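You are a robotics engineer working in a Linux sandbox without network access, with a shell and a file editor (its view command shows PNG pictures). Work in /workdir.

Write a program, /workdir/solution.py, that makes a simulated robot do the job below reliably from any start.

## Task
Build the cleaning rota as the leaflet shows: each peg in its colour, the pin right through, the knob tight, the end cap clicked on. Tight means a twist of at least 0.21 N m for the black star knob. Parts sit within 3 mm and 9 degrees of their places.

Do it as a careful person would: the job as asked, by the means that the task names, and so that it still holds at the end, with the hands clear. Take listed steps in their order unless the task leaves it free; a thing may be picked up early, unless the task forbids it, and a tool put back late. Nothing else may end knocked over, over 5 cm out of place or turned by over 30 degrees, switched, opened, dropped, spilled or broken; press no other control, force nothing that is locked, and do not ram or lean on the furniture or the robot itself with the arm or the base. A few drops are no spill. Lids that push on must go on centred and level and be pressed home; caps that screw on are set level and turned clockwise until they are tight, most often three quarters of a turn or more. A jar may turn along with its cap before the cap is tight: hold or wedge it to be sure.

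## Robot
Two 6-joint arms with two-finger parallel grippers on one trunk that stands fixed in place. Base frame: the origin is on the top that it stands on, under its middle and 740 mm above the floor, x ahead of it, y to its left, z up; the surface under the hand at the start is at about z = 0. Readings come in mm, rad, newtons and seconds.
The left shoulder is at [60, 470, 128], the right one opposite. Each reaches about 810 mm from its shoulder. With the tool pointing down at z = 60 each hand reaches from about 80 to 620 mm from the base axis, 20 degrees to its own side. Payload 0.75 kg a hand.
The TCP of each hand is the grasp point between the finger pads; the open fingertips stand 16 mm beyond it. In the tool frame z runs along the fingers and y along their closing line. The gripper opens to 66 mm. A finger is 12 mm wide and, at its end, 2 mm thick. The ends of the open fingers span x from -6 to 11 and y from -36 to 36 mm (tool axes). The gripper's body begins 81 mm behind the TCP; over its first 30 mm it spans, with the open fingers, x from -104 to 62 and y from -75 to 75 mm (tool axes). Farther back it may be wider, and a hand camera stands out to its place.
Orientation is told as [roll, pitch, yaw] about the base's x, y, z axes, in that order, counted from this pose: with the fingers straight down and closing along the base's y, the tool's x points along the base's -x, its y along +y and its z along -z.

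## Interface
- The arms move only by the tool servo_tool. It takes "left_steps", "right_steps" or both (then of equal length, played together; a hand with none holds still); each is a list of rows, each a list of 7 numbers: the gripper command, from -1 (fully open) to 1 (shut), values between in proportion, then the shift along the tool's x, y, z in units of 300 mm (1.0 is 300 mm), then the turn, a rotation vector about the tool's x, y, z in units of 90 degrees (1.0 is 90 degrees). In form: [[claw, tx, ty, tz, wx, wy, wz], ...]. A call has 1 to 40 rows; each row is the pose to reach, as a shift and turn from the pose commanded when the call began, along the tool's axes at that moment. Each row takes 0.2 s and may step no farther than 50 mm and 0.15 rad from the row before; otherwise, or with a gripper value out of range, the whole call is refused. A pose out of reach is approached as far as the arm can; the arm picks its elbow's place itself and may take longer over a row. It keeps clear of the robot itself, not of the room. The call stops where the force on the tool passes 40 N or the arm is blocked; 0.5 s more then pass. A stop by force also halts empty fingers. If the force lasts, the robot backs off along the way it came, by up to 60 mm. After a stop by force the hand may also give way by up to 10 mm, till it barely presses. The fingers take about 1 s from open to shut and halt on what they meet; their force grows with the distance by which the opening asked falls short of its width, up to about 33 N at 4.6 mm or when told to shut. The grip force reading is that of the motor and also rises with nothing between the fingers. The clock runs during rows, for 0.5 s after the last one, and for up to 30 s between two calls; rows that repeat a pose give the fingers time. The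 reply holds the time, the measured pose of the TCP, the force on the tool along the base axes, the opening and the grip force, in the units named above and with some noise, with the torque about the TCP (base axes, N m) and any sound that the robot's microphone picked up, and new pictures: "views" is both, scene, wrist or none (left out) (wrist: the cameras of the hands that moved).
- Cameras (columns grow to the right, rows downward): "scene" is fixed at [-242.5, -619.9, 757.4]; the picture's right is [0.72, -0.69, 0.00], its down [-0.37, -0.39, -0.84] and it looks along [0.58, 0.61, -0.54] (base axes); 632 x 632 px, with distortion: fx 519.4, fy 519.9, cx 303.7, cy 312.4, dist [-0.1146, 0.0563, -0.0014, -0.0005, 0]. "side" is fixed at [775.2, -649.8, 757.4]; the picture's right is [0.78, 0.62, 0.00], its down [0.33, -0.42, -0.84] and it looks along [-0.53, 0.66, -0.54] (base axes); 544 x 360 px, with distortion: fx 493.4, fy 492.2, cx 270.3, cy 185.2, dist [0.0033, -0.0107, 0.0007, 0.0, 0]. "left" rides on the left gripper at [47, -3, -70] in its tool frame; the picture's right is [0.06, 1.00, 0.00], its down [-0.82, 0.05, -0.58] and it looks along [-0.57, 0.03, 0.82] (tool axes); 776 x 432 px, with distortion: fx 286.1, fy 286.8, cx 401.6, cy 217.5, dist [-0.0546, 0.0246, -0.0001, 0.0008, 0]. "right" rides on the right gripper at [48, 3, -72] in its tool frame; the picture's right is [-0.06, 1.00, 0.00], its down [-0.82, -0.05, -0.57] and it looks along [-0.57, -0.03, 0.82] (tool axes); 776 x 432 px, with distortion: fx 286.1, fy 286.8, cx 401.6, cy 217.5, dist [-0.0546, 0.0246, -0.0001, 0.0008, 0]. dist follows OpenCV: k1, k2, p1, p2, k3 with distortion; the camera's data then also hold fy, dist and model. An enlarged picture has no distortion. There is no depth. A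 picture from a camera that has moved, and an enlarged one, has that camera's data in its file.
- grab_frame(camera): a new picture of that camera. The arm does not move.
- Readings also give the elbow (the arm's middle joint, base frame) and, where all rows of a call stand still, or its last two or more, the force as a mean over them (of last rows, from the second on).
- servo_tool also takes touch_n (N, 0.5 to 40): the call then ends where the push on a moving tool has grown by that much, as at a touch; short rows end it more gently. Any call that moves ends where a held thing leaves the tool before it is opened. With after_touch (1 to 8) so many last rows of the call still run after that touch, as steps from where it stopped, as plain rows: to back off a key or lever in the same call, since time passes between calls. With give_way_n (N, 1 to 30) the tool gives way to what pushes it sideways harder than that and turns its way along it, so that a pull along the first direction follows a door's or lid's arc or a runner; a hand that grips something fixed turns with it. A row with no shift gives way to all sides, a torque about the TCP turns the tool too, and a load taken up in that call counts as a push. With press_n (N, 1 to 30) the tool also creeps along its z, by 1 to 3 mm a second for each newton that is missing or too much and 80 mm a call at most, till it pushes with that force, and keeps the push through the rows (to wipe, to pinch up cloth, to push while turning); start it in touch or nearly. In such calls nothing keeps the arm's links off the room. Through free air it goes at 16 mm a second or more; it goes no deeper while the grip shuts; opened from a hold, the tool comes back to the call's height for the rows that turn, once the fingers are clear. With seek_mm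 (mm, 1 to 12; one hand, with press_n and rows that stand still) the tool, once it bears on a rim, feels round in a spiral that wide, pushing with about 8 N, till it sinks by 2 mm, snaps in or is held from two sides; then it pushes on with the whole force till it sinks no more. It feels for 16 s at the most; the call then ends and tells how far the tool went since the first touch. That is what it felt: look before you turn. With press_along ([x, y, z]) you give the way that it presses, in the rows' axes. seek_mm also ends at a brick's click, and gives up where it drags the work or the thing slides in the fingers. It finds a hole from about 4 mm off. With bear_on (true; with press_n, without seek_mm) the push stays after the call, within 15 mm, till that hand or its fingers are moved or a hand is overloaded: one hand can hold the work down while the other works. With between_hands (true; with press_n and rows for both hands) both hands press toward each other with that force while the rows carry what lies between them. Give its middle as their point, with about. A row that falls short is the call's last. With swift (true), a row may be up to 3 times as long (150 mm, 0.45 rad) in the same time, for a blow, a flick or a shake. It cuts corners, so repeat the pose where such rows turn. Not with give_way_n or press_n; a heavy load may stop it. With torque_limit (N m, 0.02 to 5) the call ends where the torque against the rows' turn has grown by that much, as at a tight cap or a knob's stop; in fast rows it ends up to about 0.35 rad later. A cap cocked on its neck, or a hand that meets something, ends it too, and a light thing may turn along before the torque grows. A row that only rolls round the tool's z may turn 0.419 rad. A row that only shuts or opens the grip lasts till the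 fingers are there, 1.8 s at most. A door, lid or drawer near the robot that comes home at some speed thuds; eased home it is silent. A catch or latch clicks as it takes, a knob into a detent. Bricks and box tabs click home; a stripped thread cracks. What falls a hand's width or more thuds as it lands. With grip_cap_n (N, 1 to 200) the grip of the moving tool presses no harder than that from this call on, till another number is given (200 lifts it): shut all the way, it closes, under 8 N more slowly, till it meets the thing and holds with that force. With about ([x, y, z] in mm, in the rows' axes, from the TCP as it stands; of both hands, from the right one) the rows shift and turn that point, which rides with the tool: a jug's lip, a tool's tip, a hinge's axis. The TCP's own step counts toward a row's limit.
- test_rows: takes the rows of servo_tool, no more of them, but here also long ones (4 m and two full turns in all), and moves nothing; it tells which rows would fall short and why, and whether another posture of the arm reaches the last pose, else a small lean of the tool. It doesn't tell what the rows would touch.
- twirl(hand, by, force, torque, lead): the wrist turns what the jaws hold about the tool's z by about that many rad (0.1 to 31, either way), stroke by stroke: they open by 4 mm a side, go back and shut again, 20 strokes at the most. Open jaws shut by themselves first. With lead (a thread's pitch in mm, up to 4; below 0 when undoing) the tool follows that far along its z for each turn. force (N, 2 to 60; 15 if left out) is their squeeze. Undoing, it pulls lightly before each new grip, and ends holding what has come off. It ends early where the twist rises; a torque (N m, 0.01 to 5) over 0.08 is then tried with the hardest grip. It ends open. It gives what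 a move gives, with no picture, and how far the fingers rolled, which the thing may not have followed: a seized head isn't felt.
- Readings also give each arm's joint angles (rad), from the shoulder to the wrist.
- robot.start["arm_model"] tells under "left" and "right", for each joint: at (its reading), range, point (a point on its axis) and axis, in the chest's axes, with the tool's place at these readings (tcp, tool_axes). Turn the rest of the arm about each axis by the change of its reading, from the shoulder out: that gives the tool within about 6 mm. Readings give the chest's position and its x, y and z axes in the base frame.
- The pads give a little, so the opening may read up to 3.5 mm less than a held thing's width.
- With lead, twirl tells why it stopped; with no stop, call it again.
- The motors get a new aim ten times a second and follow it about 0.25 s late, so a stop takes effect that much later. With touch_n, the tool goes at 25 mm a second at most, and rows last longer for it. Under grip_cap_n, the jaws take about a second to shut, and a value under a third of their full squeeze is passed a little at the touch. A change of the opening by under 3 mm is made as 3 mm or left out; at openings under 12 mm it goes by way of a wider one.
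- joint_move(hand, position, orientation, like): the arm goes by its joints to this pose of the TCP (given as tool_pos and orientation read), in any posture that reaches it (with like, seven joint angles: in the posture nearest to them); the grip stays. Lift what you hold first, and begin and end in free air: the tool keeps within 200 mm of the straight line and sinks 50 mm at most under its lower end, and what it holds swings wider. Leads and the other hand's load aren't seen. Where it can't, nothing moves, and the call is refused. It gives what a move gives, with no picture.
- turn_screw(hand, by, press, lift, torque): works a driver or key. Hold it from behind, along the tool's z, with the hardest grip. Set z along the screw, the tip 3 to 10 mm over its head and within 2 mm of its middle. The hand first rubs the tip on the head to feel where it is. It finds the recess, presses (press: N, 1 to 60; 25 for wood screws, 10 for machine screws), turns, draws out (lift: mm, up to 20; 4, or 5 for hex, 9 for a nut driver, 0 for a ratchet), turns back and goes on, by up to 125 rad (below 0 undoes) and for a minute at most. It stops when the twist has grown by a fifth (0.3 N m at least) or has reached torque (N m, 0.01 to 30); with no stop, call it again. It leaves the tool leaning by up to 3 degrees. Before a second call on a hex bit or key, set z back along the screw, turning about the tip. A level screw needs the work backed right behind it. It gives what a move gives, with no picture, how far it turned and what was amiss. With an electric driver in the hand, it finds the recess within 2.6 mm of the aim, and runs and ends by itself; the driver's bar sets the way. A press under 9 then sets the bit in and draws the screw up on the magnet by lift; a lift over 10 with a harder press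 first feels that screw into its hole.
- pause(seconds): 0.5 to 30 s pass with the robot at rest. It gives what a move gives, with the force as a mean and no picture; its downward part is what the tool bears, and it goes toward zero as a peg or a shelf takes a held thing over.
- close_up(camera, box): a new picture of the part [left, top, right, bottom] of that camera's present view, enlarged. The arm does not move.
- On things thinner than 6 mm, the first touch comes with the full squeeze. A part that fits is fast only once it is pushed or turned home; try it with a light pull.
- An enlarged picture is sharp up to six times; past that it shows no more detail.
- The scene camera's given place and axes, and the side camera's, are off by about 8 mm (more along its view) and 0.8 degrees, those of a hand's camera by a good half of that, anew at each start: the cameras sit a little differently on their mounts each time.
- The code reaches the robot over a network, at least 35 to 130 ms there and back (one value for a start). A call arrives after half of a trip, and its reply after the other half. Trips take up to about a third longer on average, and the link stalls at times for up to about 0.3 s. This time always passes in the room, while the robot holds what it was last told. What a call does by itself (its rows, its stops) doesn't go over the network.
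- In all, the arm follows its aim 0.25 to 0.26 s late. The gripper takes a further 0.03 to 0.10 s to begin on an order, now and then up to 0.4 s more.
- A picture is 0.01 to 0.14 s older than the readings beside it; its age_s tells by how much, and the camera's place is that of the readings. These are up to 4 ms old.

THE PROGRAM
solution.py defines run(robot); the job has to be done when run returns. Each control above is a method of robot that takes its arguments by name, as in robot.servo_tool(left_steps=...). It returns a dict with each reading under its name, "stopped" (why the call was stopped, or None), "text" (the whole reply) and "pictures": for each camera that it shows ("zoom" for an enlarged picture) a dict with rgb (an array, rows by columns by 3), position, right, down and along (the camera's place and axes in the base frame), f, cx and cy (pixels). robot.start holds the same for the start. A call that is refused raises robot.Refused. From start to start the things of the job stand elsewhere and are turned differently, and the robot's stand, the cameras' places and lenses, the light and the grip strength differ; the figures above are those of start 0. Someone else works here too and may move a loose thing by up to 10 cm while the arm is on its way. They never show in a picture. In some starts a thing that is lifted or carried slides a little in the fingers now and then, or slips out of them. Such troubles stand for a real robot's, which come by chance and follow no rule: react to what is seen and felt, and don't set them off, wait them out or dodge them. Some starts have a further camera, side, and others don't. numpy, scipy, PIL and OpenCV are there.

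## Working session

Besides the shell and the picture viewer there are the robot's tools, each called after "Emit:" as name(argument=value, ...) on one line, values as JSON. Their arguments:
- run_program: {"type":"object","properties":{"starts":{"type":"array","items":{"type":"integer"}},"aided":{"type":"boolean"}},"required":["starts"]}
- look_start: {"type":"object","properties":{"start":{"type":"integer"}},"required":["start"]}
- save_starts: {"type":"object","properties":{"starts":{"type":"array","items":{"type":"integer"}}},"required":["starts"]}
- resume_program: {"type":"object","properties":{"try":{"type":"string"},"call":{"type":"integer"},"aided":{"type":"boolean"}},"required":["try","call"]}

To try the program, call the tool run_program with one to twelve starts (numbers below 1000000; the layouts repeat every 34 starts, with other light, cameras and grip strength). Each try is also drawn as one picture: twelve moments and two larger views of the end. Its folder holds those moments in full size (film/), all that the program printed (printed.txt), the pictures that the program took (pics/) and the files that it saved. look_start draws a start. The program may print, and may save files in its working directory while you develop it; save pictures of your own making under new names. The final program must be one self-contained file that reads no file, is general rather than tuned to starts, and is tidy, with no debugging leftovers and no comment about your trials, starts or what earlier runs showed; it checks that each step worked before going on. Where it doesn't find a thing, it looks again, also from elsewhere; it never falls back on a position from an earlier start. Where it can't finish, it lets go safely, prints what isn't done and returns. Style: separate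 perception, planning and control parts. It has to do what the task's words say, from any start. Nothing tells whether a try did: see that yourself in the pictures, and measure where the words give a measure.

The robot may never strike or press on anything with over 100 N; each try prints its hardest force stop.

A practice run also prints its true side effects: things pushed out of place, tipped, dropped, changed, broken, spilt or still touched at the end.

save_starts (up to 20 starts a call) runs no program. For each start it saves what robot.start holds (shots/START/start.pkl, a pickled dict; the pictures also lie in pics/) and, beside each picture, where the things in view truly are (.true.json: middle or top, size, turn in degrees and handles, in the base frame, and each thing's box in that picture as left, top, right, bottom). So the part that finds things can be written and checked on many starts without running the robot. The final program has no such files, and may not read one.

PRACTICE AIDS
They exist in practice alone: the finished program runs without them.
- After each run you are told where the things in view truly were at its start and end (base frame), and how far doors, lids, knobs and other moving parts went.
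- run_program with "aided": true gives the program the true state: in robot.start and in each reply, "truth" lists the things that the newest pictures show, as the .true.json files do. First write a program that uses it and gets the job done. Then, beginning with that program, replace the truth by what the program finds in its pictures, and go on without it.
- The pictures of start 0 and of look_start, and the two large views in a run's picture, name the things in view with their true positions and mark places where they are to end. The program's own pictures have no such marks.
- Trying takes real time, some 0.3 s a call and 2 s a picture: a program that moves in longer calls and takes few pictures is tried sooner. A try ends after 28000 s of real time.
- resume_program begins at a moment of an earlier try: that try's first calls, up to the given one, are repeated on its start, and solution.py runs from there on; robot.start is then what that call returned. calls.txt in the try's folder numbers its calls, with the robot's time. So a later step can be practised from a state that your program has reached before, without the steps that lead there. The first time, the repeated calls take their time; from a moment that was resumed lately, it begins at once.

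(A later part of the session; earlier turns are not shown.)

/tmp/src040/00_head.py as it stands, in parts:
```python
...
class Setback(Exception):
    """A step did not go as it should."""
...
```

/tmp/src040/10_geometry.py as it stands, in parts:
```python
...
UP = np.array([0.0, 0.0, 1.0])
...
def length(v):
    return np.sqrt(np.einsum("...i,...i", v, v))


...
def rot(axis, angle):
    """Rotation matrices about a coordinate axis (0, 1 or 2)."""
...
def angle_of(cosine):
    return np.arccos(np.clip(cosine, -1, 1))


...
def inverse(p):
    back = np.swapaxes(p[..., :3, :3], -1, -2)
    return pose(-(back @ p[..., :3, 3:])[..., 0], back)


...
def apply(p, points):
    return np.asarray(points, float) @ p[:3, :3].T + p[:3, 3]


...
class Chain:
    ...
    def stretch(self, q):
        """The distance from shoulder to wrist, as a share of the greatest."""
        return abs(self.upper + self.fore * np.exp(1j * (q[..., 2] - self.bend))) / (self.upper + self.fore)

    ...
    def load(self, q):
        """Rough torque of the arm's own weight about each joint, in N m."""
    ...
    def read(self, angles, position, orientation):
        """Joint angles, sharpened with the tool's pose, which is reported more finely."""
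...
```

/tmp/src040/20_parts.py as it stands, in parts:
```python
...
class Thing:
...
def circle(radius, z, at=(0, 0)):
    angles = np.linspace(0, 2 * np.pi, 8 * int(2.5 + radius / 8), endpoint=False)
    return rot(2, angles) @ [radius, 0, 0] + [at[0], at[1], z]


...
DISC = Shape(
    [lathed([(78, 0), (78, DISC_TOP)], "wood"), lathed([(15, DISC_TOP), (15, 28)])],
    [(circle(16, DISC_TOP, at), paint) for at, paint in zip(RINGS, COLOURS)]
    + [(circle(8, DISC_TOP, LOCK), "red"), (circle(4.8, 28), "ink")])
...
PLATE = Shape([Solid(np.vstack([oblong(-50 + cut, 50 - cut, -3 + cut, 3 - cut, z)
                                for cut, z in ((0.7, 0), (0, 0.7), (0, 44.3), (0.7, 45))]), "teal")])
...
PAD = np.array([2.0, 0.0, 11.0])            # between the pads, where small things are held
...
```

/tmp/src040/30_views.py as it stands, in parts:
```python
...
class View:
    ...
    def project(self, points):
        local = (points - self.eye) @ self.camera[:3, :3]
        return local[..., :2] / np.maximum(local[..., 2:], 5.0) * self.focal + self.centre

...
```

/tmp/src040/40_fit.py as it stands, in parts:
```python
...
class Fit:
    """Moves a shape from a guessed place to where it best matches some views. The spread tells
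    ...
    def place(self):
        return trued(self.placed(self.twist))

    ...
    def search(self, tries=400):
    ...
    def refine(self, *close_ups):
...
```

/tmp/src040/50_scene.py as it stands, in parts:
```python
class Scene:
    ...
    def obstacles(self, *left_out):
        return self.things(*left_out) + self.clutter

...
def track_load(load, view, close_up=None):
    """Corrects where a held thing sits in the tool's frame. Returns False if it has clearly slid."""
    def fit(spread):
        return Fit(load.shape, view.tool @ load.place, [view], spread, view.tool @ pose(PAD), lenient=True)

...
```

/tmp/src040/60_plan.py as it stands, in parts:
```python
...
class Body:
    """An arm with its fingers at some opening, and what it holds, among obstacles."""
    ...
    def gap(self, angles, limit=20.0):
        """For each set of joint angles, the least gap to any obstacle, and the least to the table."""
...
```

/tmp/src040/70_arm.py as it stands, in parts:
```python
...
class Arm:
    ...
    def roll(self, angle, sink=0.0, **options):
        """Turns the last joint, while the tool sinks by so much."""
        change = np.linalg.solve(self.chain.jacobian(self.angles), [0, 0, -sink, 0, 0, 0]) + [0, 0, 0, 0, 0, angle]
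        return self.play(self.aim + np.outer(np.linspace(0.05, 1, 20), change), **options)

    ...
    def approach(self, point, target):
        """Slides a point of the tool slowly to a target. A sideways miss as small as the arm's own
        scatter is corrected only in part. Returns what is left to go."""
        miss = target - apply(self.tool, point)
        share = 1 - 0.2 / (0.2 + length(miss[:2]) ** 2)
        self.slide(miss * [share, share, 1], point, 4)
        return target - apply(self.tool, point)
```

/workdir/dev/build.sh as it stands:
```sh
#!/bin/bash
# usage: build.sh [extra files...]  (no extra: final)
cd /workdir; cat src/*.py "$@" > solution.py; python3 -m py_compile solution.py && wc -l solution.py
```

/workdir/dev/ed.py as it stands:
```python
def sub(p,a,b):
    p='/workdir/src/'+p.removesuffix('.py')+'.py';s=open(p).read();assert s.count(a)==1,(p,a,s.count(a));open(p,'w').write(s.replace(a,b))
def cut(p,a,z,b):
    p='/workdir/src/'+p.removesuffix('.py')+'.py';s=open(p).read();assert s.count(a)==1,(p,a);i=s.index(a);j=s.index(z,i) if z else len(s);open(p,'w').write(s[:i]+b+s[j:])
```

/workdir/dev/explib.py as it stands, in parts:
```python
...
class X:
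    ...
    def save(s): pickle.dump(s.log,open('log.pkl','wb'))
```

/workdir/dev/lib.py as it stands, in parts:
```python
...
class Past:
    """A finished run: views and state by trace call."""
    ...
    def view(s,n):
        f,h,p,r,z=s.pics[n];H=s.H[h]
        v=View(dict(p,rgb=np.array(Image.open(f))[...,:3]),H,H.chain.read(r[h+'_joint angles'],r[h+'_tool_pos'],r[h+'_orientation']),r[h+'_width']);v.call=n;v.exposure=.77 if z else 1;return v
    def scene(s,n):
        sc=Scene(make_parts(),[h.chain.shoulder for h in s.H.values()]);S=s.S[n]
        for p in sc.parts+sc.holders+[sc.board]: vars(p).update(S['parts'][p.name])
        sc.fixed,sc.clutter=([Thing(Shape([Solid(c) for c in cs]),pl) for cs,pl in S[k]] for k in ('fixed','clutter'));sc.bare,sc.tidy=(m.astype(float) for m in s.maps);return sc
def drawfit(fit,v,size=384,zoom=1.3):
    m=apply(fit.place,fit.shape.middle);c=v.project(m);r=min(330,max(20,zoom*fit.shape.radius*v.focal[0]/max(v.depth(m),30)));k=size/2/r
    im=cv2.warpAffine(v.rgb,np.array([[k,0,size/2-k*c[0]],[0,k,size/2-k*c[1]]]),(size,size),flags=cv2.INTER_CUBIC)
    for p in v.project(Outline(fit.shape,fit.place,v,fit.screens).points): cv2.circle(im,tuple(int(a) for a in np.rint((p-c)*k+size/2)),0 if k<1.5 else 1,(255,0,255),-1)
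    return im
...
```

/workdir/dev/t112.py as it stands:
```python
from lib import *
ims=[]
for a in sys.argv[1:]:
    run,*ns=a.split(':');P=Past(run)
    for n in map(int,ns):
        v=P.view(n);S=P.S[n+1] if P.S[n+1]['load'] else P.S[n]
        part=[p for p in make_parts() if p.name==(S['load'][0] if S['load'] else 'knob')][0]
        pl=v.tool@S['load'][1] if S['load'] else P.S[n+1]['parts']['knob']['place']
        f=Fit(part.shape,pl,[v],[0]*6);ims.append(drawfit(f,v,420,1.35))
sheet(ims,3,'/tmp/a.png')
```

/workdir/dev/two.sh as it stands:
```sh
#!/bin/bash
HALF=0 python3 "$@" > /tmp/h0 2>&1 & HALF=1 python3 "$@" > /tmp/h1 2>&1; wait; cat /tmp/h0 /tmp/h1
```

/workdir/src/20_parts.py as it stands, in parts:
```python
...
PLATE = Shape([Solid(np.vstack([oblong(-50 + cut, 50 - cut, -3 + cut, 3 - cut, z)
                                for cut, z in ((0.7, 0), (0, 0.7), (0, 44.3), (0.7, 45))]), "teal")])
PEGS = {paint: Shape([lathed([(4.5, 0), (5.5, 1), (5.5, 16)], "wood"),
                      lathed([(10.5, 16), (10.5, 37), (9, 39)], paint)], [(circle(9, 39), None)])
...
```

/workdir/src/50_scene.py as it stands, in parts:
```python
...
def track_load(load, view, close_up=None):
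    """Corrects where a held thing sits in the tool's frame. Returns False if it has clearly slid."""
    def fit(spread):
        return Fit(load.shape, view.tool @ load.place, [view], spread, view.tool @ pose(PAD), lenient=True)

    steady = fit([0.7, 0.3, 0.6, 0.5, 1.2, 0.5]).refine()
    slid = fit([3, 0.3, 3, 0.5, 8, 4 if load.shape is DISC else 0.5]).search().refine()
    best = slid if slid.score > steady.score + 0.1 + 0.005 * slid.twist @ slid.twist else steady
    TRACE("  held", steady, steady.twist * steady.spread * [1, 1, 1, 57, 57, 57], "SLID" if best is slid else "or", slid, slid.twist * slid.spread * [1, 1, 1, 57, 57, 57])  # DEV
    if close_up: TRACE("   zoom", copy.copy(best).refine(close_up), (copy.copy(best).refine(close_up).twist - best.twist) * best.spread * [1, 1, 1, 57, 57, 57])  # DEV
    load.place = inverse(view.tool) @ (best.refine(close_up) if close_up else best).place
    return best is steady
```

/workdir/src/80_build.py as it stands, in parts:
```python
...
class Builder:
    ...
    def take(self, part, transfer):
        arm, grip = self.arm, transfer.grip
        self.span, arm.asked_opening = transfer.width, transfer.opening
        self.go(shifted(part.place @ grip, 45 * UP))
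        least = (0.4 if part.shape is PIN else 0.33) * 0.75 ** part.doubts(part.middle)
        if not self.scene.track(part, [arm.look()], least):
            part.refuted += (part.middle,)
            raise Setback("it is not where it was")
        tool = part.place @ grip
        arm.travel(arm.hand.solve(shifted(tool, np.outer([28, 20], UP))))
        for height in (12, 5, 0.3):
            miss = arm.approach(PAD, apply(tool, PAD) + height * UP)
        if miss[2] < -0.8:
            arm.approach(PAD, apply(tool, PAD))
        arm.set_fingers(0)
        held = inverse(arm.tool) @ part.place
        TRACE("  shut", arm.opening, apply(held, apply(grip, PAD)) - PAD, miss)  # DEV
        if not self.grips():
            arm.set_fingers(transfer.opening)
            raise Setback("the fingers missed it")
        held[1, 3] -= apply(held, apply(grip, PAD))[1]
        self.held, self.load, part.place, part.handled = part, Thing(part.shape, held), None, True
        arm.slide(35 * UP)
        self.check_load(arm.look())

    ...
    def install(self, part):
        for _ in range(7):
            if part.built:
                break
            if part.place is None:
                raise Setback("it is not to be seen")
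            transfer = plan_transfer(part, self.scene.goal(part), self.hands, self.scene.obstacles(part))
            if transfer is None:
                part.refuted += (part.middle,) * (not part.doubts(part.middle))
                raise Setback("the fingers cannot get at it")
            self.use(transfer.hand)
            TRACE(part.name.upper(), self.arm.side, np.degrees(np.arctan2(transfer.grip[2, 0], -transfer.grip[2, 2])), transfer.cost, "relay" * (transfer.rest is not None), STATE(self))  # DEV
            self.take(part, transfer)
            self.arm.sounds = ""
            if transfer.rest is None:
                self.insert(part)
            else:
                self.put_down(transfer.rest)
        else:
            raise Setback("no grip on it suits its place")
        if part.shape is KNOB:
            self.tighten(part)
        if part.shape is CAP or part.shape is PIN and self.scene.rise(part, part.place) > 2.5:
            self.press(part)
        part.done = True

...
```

```bash
cd /workdir/dev && cat > t116.py <<'EOF'
from lib import *
# held plate: true minus believed, in board axes
for run in sys.argv[1:]:
    P=Past(run);E=[];o=[]
    for t in P.T+[['0','down','22.0']]:
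        if t[1]!='down': continue
        if float(t[2])==22 and E: o.append('[%.1f %.1f %.1f t%.1f]'%tuple(np.mean(E,0)));E=[]
        n=int(t[0]);S=P.S.get(n)
        if not S or not S['load'] or S['load'][0]!='plate' or float(t[2])<11 or float(t[2])>15: continue
        T={x['name']:x for x in P.L[n][2].get('truth',[])};side=('left','right')[S['arm']];H=P.H[side];r=P.L[n][2]
        if 'title plate' not in T or 'rota board' not in T: continue
        tool=H.tool(H.chain.read(r[side+'_joint angles'],r[side+'_tool_pos'],r[side+'_orientation']));B=T['rota board']
        true=(np.array(T['title plate']['centre'])-B['centre'])@rot(2,np.radians(B['yaw']))+[0,10,55]
        bel=apply(inverse(S['parts']['board']['place'])@tool@S['load'][1],PLATE.middle);E.append(np.r_[true-bel,T['title plate']['tilt']]);pit=np.degrees(np.arctan2(S['load'][1][0,2],-S['load'][1][2,2]))
    if o: print(run[1:3]+'_'+run[9:],'%.0f'%pit,*o)
EOF
python3 t116.py $(ls ../runs | grep "^03[789]\|^040"); python3 t112.py 040_start31:1406:1413:1416:1423:1424:1567
```

```text
37_14 -7 [-0.6 0.7 0.2 t2.0]
37_15 27 [-0.3 0.1 0.6 t1.0]
37_6 44 [0.1 0.1 0.2 t1.0] [-0.6 0.2 0.8 t1.0]
37_9 33 [1.7 1.0 0.9 t4.0] [1.9 1.2 0.9 t4.0] [1.9 0.8 0.4 t4.0] [1.6 0.6 0.6 t4.0]
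38_20 -0 [0.6 -0.1 0.5 t0.0]
38_22 36 [-0.1 0.3 1.4 t1.0]
38_29 27 [-0.4 -0.2 1.0 t0.0]
39_21 -0 [0.1 -0.5 1.0 t1.0]
39_23 -5 [-1.3 -0.2 0.1 t1.0]
39_24 -0 [-1.7 -0.2 1.1 t1.0]
39_25 -1 [-0.3 0.1 1.2 t1.0] [0.1 -0.2 0.4 t1.0]
39_26 -1 [-2.2 -0.5 1.2 t2.0] [0.0 -0.5 0.5 t1.0]
39_28 0 [-0.7 0.2 -0.2 t0.0] [-0.9 0.2 0.3 t0.0] [-0.9 -0.3 0.1 t0.5]
39_30 -0 [-0.5 -0.0 0.5 t0.5]
40_10 36 [-1.1 0.2 0.7 t1.0]
40_11 -7 [-1.0 -0.3 1.0 t1.0] [-0.8 0.1 0.6 t0.0] [-1.2 0.2 1.1 t1.0]
40_12 44 [-1.6 0.2 -0.1 t1.0]
40_18 -1 [-0.3 -0.3 0.7 t1.0]
40_31 -14 [1.4 0.5 -0.6 t2.0] [3.7 1.6 -0.9 t2.0] [4.4 1.8 -1.8 t2.0] [5.3 2.3 -1.7 t4.5] [4.7 3.8 -2.5 t7.0] [5.2 4.1 -2.1 t8.0] [5.3 3.7 -1.6 t7.0] [4.5 4.1 -1.2 t8.0] [4.6 6.2 -3.9 t13.0] [3.9 5.9 -4.0 t13.0] [4.8 7.0 -3.8 t14.0] [3.5 6.7 -5.7 t12.0]
40_32 14 [-0.7 -0.2 -0.1 t1.0]
40_33 36 [-0.4 0.2 1.4 t0.0]
```

View /tmp/a.png

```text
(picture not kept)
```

```bash
cd /workdir/dev && cat > e_.py <<'EOF'
from ed import *
sub('20_parts','''(0, 44.3), (0.7, 45))]), "teal")])
''','''(0, 44.3), (0.7, 45))]), "teal")],
              [(np.array([[x, -2.3, z], [x, 2.3, z]]), None) for x in (-49.7, 49.7) for z in (0.3, 44.7)])
''')
sub('50_scene','''    slid = fit([3, 0.3, 3, 0.5, 8, 4 if load.shape is DISC else 0.5]).search().refine()
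''','''    slid = fit([3, 0.3, 3, 3 if load.shape is PLATE else 0.5, 8, 4 if load.shape is DISC else 0.5]).search().refine()
''')
EOF
python3 e_.py; cat > t117.py <<'EOF'
from lib import *
# re-runs the chain of held fits for the plate; true minus believed in board axes
runs=sys.argv[1:];k0=os.environ.get('HALF');ims=[]
for run in (runs if k0 is None else runs[int(k0)::2]):
    P=Past(run);E=[];o=[];load=None;fl=''
    for t in P.T+[['0','down','22.0']]:
        n=int(t[0]);S=P.S.get(n)
        if t[1]=='shut': load=None
        if t[1]=='down' and float(t[2])==22 and E: o.append('[%.1f %.1f %.1f t%.0f/%.0f]'%tuple(np.mean(E,0)));E=[]
        if not S or not S['load'] or S['load'][0]!='plate': continue
        if t[1]=='held':
            z=P.pics[n][4];v=P.view(n-z)
            if load is None: load=Thing(PLATE,P.S[n-1]['load'][1])
            if not track_load(load,v,P.view(n) if z else None): o.append('S')
            if z and len(runs)<4: ims.append(drawfit(Fit(PLATE,v.tool@load.place,[v],[0]*6),v,700,1.1)[:,270:430])
        if t[1]!='down' or float(t[2])<11 or float(t[2])>15: continue
        T={x['name']:x for x in P.L[n][2].get('truth',[])};side=('left','right')[S['arm']];H=P.H[side];r=P.L[n][2]
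        if 'title plate' not in T or 'rota board' not in T: continue
        tool=H.tool(H.chain.read(r[side+'_joint angles'],r[side+'_tool_pos'],r[side+'_orientation']));B=T['rota board'];bp=S['parts']['board']['place']
        true=(np.array(T['title plate']['centre'])-B['centre'])@bp[:3,:3]+[0,10,55]
        rel=inverse(bp)@tool@load.place;E.append(np.r_[true-apply(rel,PLATE.middle),T['title plate']['tilt'],np.degrees(angle_of(rel[2,2]))])
    if o: print(run[1:3]+'_'+run[9:],*o)
if ims: Image.fromarray(np.hstack(ims[:8]).astype(np.uint8)).save('/tmp/a.png')
EOF
bash two.sh t117.py $(ls ../runs | grep "^03[789]\|^040"); python3 t117.py 040_start31 >/dev/null; cat > t118.py <<'EOF'
import glob,collections,re
C=collections.defaultdict(list)
for f in glob.glob('/workdir/runs/0[34]*/trace.txt'):
    L=[l.split() for l in open(f) if l[0].isdigit()];cur=''
    for k,t in enumerate(L):
        if t[1].isupper() and t[1] not in('BALK','STOP','SOUND'): cur=t[1]
        if t[1]=='more': C[cur].append('%s%s'%(L[k-1][2].split('.')[0],'+' if L[k+1][1]=='down' else '=' if L[k+1][1]=='track' else '-'))
for k,v in C.items(): print(k,*sorted(v))
EOF
python3 t118.py
```

```text
37_15 [0.7 0.2 0.2 t1/0]
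37_9 [0.2 0.5 0.3 t4/3] [0.3 0.5 0.2 t4/3] [0.3 0.3 -0.2 t4/3] [0.0 -0.1 0.0 t4/3]
38_22 [-1.0 0.3 0.9 t1/0]
39_21 [-1.1 -0.6 1.0 t1/1]
39_24 [0.2 -0.1 1.0 t1/1]
39_26 [0.8 -0.6 0.6 t2/1] [0.5 -0.5 0.5 t1/1]
39_30 [0.4 -0.1 0.5 t0/1]
40_11 [-0.8 -0.3 1.1 t1/1] S [-0.4 0.1 0.8 t0/0] [0.3 0.3 0.0 t1/1]
40_18 [-0.3 -0.3 0.9 t1/1]
40_32 [-1.2 -0.3 -0.4 t1/0]
37_14 S S [-1.5 0.7 0.7 t2/2]
37_6 [-0.1 0.0 -0.2 t1/1] [-0.8 0.2 0.4 t1/0]
38_20 [1.1 0.1 1.1 t0/1]
38_29 [0.8 -0.3 0.3 t0/1]
39_23 S [0.2 -0.2 0.1 t1/1]
39_25 [-0.1 0.1 0.9 t1/1] [0.1 -0.2 0.2 t1/0]
39_28 [0.6 0.2 -0.4 t0/0] [0.3 0.3 0.1 t0/0] [0.1 -0.2 -0.3 t0/1]
40_10 [-0.3 0.3 0.6 t1/1]
40_12 [-0.7 0.2 0.4 t1/1]
40_31 [-1.0 0.1 1.0 t2/2] [-0.6 0.9 1.2 t2/1] [-0.3 1.0 0.4 t2/1] [-0.2 0.4 0.8 t4/4] [-0.6 0.6 0.3 t7/7] [-0.2 0.4 0.3 t8/8] [0.3 0.6 0.5 t7/7] [0.1 0.6 0.7 t8/8] [0.7 1.0 -0.3 t13/12] [0.2 0.8 -0.1 t13/12] S [0.8 1.5 -1.3 t14/13] [-0.0 0.4 -0.1 t12/12]
40_33 [-0.2 0.2 0.6 t0/1]
COLLAR 10+ 10+ 23+ 36+ 36+ 44+
SPACER 20+ 59+ 66+ 66+ 79+ 81- 81- 86+ 86+ 88- 88- 89+
PIN 12+ 12+ 12+ 13+ 18+ 18- 24- 24- 24- 31+ 33+ 37+ 37+ 40+ 42+ 6= 6= 7+
PLATE 1- 1- 1- 1- 1= 4+ 7+ 7+ 7+ 7+ 7- 7- 9- 9- 9- 9- 9- 9-
DISC 2- 2- 2- 2- 2- 2- 2- 2- 2- 39+ 39- 39- 46- 46- 46- 49- 49- 49- 49- 49- 80+ 80+ 80- 80- 80- 80- 83+
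KNOB 12- 12- 12- 22+ 22+ 25+ 25+ 25- 25- 25- 25- 25- 25- 25- 27+ 8=
CAP 5+
POINTER 19- 19-
```

View /tmp/a.png

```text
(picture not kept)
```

```bash
cd /workdir/dev; for f in ../runs/0[34]*/trace.txt; do awk -v f=$f '/^[0-9]+ [A-Z][A-Z]/ && $2!="BALK"{cur=$2} /more/ && cur=="DISC"{s=s" "$1":"$3"/"$4} END{if(s) print f,s}' $f; done; awk '$1>=165 && $1<=385' ../runs/040_start11/trace.txt | grep -v "track \(spacer\|disc\|pointer\|board\)" | cut -c1-170; python3 - <<'EOF'
from lib import *
P=Past('040_start11');last=None
for n in range(385):
    for t in P.L[n][2].get('truth',[]):
        if 'lock pin' in t['name']:
            v=(t['centre'],t['yaw'],t['tilt'])
            if v!=last and n<372: print(n,v)
            last=v
for n in (170,173,242,301,362):
    p=P.scene(n).named['pin'];print(n,None if p.place is None else (p.middle,p.place[:3,2]))
EOF
```

```text
../runs/030_start1/trace.txt  122:83.1/23.9 135:77.7/3.1
../runs/030_start17/trace.txt  116:82.3/17.3 212:53.7/27.9 235:5.7/26.9 258:5.8/26.3 275:55.0/30.4 298:5.7/25.9 315:55.2/29.1 328:84.0/23.7 352:5.8/25.7 456:5.7/20.5 479:5.8/22.5 502:5.6/20.0 519:54.9/26.3 542:6.0/21.8 555:84.1/26.5 568:84.4/23.8 591:6.3/22.6
../runs/030_start27/trace.txt  111:54.3/21.5
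../runs/033_start8/trace.txt  114:52.3/34.6 133:42.0/25.4
../runs/037_start16/trace.txt  129:54.1/21.3 140:80.4/3.1
../runs/037_start18/trace.txt  113:53.3/34.8
../runs/039_start28/trace.txt  114:42.5/17.5
../runs/040_start18/trace.txt  117:37.8/3.1
165   down 6.6 0.69 0.50 0.13 5.3
166   down 0.3 -0.68 0.39 -0.40 4.3
169 PIN left -70.0 2.3 relay t291 cpu43
172   track pin  #39 s0.54 v0.86 [-1.4 -1.3 -0.1 0 0 -2.9]
178   shut 0.0 [0.2 4.9 3.9] [0.9 -0.2 -2.1]
179 SETBACK pin the fingers missed it 
233 SURVEY 24
241 found pin 0.48 red 1.01 ora 0.85 yel 0.81 gre 0.76 blu 1.07 pur 1.07 bla 0.82 whi 0.70 col 0.69 kno 0.79 cap 0.91 pla 0.97
241 SETBACK pin the fingers cannot get at it 
292 SURVEY 24
300 found pin 0.36 red 0.98 ora 0.84 yel 0.81 gre 0.77 blu 1.07 pur 1.04 bla 0.81 whi 0.72 col 0.72 kno 0.78 cap 0.89 pla 0.91
300 PIN left -15.0 0.6  t607 cpu91
302   track pin  #48 s0.31 v0.63 [0.2 -0.3 0 0 0 0]
302 SETBACK pin it is not where it was 
353 SURVEY 24
361 found pin 0.22 red 0.99 ora 0.85 yel 0.80 gre 0.77 blu 1.07 pur 1.07 bla 0.81 whi 0.70 col 0.72 kno 0.79 cap 0.88 pla 0.92
361 PIN left 53.0 3.3 relay t765 cpu119
364   track pin FAR #53 s0.45 v0.87 [-0.8 6.9 -0.1 0 0 -15.8]
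369   shut 19.8 [-0.5 -2.3 -0.3] [-1.1 -2.0 -0.3]
371   held #54 s0.53 v0.42 [0.7 -0.1 0.7 0.4 -0.7 0.3] or #55 s0.54 v0.41 [0.4 0 1.4 0.4 -1.0 0.5]
374   held #56 s0.51 v0.42 [-0.1 -0.1 0.3 0.4 -0.3 0.4] or #57 s0.51 v0.42 [-0.3 -0.1 0.8 0.4 -0.5 0.5]
381   track pin  #58 s0.51 v0.83 [-0.4 1.9 0 0 0 1.9]
381 PIN left 53.0 1.7  t824 cpu122
383   track pin  #59 s0.51 v0.89 [0.6 0.4 0 0 0 -1.0]
0 ([595.0, 75.0, 7.0], -153.0, 84)
178 ([601.0, 75.0, 8.0], -165.0, 90)
179 ([602.0, 74.0, 7.0], -162.0, 85)
369 ([603.0, 75.0, 7.0], -164.0, 85)
370 ([608.0, 78.0, 36.0], -162.0, 83)
371 ([608.0, 78.0, 37.0], -162.0, 83)
170 (array([597.96,  78.2 ,   6.66]), array([-0.5 ,  0.86,  0.1 ]))
173 (array([596.6 ,  76.87,   6.55]), array([-0.46,  0.88,  0.1 ]))
242 (array([605.98,  76.92,   6.4 ]), array([-0.31,  0.95,  0.1 ]))
301 (array([441.16,  22.05,  34.02]), array([0., 0., 1.]))
362 (array([603.12,  69.43,   6.86]), array([-0.51,  0.86,  0.1 ]))
```

```bash
cd /workdir/dev && python3 - <<'EOF'
from lib import *
P=Past('040_start11');H=P.H['left'];sc=P.scene(173);pin=sc.named['pin']
for n in range(172,180):
    r=P.L[n][2];q=H.chain.read(r['left_joint angles'],r['left_tool_pos'],r['left_orientation']);t=H.tool(q)
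    b=Body(H,r['left_width'],sc.obstacles(pin))
    print(n,apply(t,PAD).round(1),r['left_width'],r['left_ft_force'],np.ravel(b.gap(q[None])).round(1),'%.2f'%H.chain.stretch(q))
print(t[:3,:3].T)
ims=[]
for n in (172,364):
    v=P.view(n);sc=P.scene(n+1);im=v.rgb.copy()
    for th in sc.fixed[3:]+sc.clutter:
        c=th.shape.corners;c=c[c[:,2]<1];c=c[ConvexHull(c[:,:2]).vertices]
        pts=np.vstack([np.linspace(a,b,60) for a,b in zip(c,np.roll(c,1,0))]);pts=pts[length(pts-pin.middle)<150]
        for p in v.project(pts): cv2.circle(im,tuple(int(x) for x in p),1,(255,0,255),-1)
    ims.append(im)
Image.fromarray(np.vstack(ims).astype(np.uint8)).save('/tmp/a.png')
EOF
```

```text
172 [585.7  96.5  58. ] 27.0 [20.5, -18.2, 0.0] [17.2 47.2] 0.98
173 [587.2  94.3  30.5] 27.0 [-3.5, 2.4, 2.7] [ 8.7 19.7] 0.97
174 [585.5  94.7  21.9] 27.0 [3.1, -2.0, 4.2] [ 5.5 11.1] 0.97
175 [584.5  94.9  14. ] 27.0 [5.9, -6.0, 3.9] [1.9 3.1] 0.96
176 [585.1  95.1  13.6] 27.0 [-19.7, 15.7, -0.2] [1.5 2.9] 0.97
177 [586.9  93.9  13.4] 27.0 [-18.7, 15.6, 0.9] [0.1 2.6] 0.97
178 [588.5  93.2  16.7] 0.0 [-11.3, 9.7, 2.5] [ 1.  11.1] 0.97
179 [587.8  93.3  16.7] 27.0 [-8.3, 7.5, -0.8] [1.5 5.8] 0.97
[[-0.3  -0.94 -0.18]
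 [-0.85  0.35 -0.39]
 [ 0.43  0.03 -0.9 ]]
```

View /tmp/a.png

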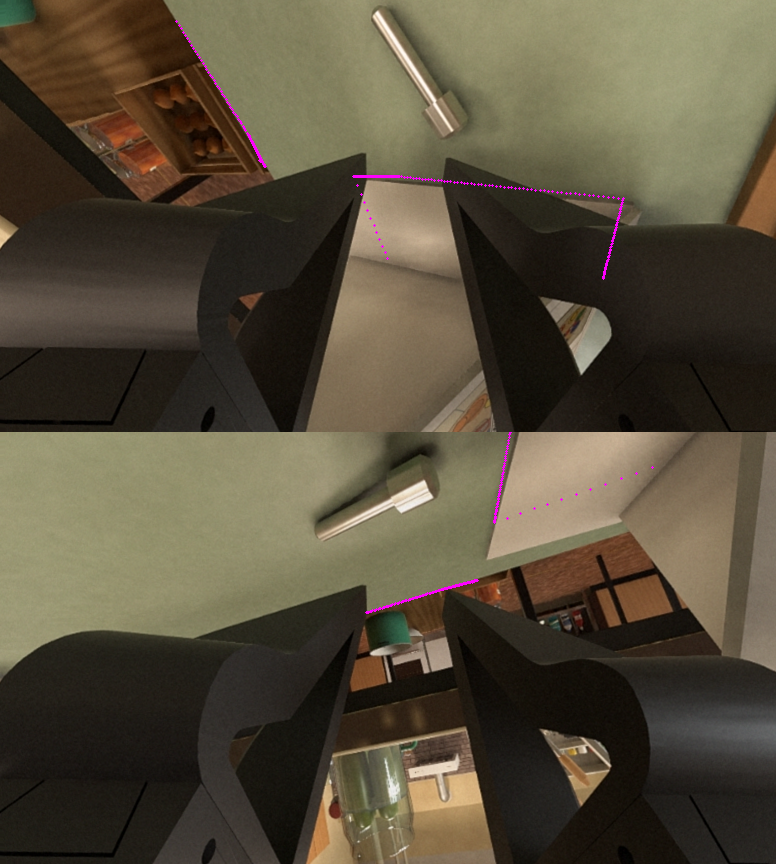

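```bash
cd /workdir/dev && cat > t119.py <<'EOF'
import pickle,glob,re,sys
for f in sorted(sum((glob.glob('/workdir/runs/%s/log.pkl'%p) for p in sys.argv[1:]),[])):
    L=pickle.load(open(f,'rb'));o=[];tot=0;first=None
    def T(n,k):
        for j in range(n,n-12,-1):
            for t in L[j][2].get('truth',[]):
                if k in t['name']: return t['yaw']
        return 0
    for n,(name,kw,r,_) in enumerate(L):
        if 'torque_limit' in kw:
            h='left' if 'left_steps' in kw else 'right';rel=lambda n:T(n,'knob')-T(n,'board')
            if r['stopped']:
                a=r[h+'_joint angles'][6]-L[n-1][2][h+'_joint angles'][6]
                o.append('%.2f:r%s j%d k%d b%d'%(kw['torque_limit'],(re.findall(r'row (\d+)',r['stopped'])+['?'])[0],abs(a)*57.3,(rel(n-1)-rel(n+2)+20)%360-20,(T(n-1,'board')-T(n+2,'board')+180)%360-180))
            elif kw['torque_limit']>.15: o.append('%.2f:none'%kw['torque_limit'])
    if o: print(f.split('/')[-2][1:3]+'_'+f.split('/')[-2][9:],' | '.join(o))
EOF
python3 t119.py '03[1-9]*' '040*'
```

```text
31_1 0.12:r20 j297 k297 b0 | 0.32:r8 j8 k6 b0 | 0.23:r4 j2 k0 b0
31_17 0.12:r20 j308 k308 b0 | 0.32:r5 j4 k0 b0 | 0.23:r4 j1 k1 b0
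31_2 0.12:r19 j283 k283 b0 | 0.32:r7 j7 k5 b0 | 0.23:r3 j0 k0 b0
31_27 0.12:r19 j271 k280 b0 | 0.32:r6 j6 k0 b0 | 0.23:r4 j0 k0 b0
31_4 0.12:r19 j280 k279 b0 | 0.32:none | 0.23:r4 j2 k1 b0
33_3 0.12:r18 j263 k267 b0 | 0.32:r9 j10 k8 b0 | 0.23:r4 j0 k1 b0 | 0.12:r2 j4 k10 b0 | 0.32:r6 j5 k1 b0 | 0.23:r4 j0 k0 b0 | 0.12:r3 j9 k2 b0 | 0.32:r4 j3 k0 b0 | 0.23:r4 j0 k0 b0
33_5 0.12:r19 j285 k286 b0 | 0.32:r9 j11 k9 b0 | 0.23:r4 j0 k1 b0
33_7 0.12:r20 j297 k297 b0 | 0.32:r5 j4 k3 b0 | 0.23:r4 j1 k0 b0
33_8 0.12:r18 j268 k269 b0 | 0.32:r6 j5 k4 b0 | 0.23:r4 j1 k0 b0
37_14 0.12:r20 j281 k282 b0 | 0.32:r6 j5 k3 b0 | 0.23:r4 j1 k0 b0
37_15 0.12:r20 j295 k296 b0 | 0.32:r6 j5 k5 b0 | 0.23:r4 j1 k0 b0
37_6 0.12:r19 j266 k271 b0 | 0.32:r4 j3 k0 b0 | 0.23:r4 j1 k1 b0
37_9 0.12:r20 j299 k298 b0 | 0.32:r8 j8 k6 b0 | 0.23:r4 j0 k0 b0
38_20 0.12:r19 j288 k288 b0 | 0.32:r13 j17 k15 b0 | 0.23:r4 j0 k0 b0
38_22 0.12:r20 j292 k292 b0 | 0.32:r5 j3 k3 b0 | 0.23:r4 j1 k0 b0
38_29 0.12:r19 j274 k274 b0 | 0.32:r4 j3 k1 b0 | 0.23:r4 j0 k1 b0
39_21 0.12:r18 j268 k269 b0 | 0.32:r7 j6 k5 b0 | 0.23:r3 j0 k1 b0
39_23 0.12:r19 j282 k282 b0 | 0.32:r4 j2 k2 b0 | 0.23:r4 j1 k1 b0
39_24 0.12:r18 j262 k263 b0 | 0.32:r11 j13 k13 b0 | 0.23:r4 j1 k0 b0
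39_25 0.12:r18 j270 k273 b0 | 0.32:r4 j2 k1 b0 | 0.23:r4 j1 k0 b0
39_26 0.12:r20 j298 k298 b0 | 0.32:r5 j4 k3 b0 | 0.23:r4 j1 k0 b0
39_28 0.12:r19 j290 k291 b0 | 0.32:r9 j12 k10 b0 | 0.23:r4 j1 k0 b0
39_30 0.12:r20 j280 k291 b0 | 0.32:r4 j1 k0 b0 | 0.23:r4 j0 k0 b0
40_10 0.12:r18 j259 k260 b0 | 0.32:r8 j9 k9 b0 | 0.23:r4 j1 k1 b0
40_11 0.12:r20 j296 k297 b0 | 0.32:r8 j8 k5 b0 | 0.23:r4 j0 k0 b0
40_12 0.12:r18 j261 k264 b0 | 0.32:r6 j6 k7 b0 | 0.23:r4 j1 k1 b0
40_18 0.12:r20 j295 k295 b0 | 0.32:r9 j11 k9 b0 | 0.23:r4 j0 k0 b0
40_31 0.12:r20 j288 k289 b0 | 0.32:r7 j8 k6 b0 | 0.23:r4 j0 k1 b0 | 0.12:r2 j3 k-15 b0 | 0.32:r14 j19 k14 b0 | 0.23:r4 j0 k0 b0
40_32 0.12:r20 j282 k284 b0 | 0.32:r5 j4 k0 b0 | 0.23:r4 j1 k0 b0
40_33 0.12:r18 j267 k268 b0 | 0.32:r11 j14 k15 b0 | 0.23:r4 j1 k1 b0
```

```bash
cd /workdir/dev && cat > e_.py <<'EOF'
from ed import *
sub('80_build','''        for height in (12, 5, 0.3):
            miss = arm.approach(PAD, apply(tool, PAD) + height * UP)
        if miss[2] < -0.8:
            arm.approach(PAD, apply(tool, PAD))
''','''        for height in (12, 5, 0.3, 0, -0.3, -0.6):
            miss = arm.approach(PAD, apply(tool, PAD) + height * UP)
            if miss[2] < -6:
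                raise Setback("something is in the way of the fingers")
            if height - miss[2] < 1.1:
                break
''')
sub('80_build','''            if part.place is None:
                raise''','''            if part.place is None:
                part.refuted = ()
                raise''')
EOF
python3 e_.py; cat ../runs/0[34]*/trace.txt | grep " shut " | sed 's/.*\[//; s/\]//' | awk '{print $3}' | sort -n | awk '{a[NR]=$1} END{for(i=1;i<=12;i++) printf "%s ",a[i]; print "n="NR, a[NR]}'; cd ..; bash dev/build.sh dev/trace.py dev/xlib.py; rm -rf /tmp/src041; cp -r src /tmp/src041
```

```text
-71.8 -27.8 -15.6 -11.2 -8.4 -6.3 -4.4 -4.2 -4.0 -3.4 -3.3 -3.2 n=861 4.6
2175 solution.py
```

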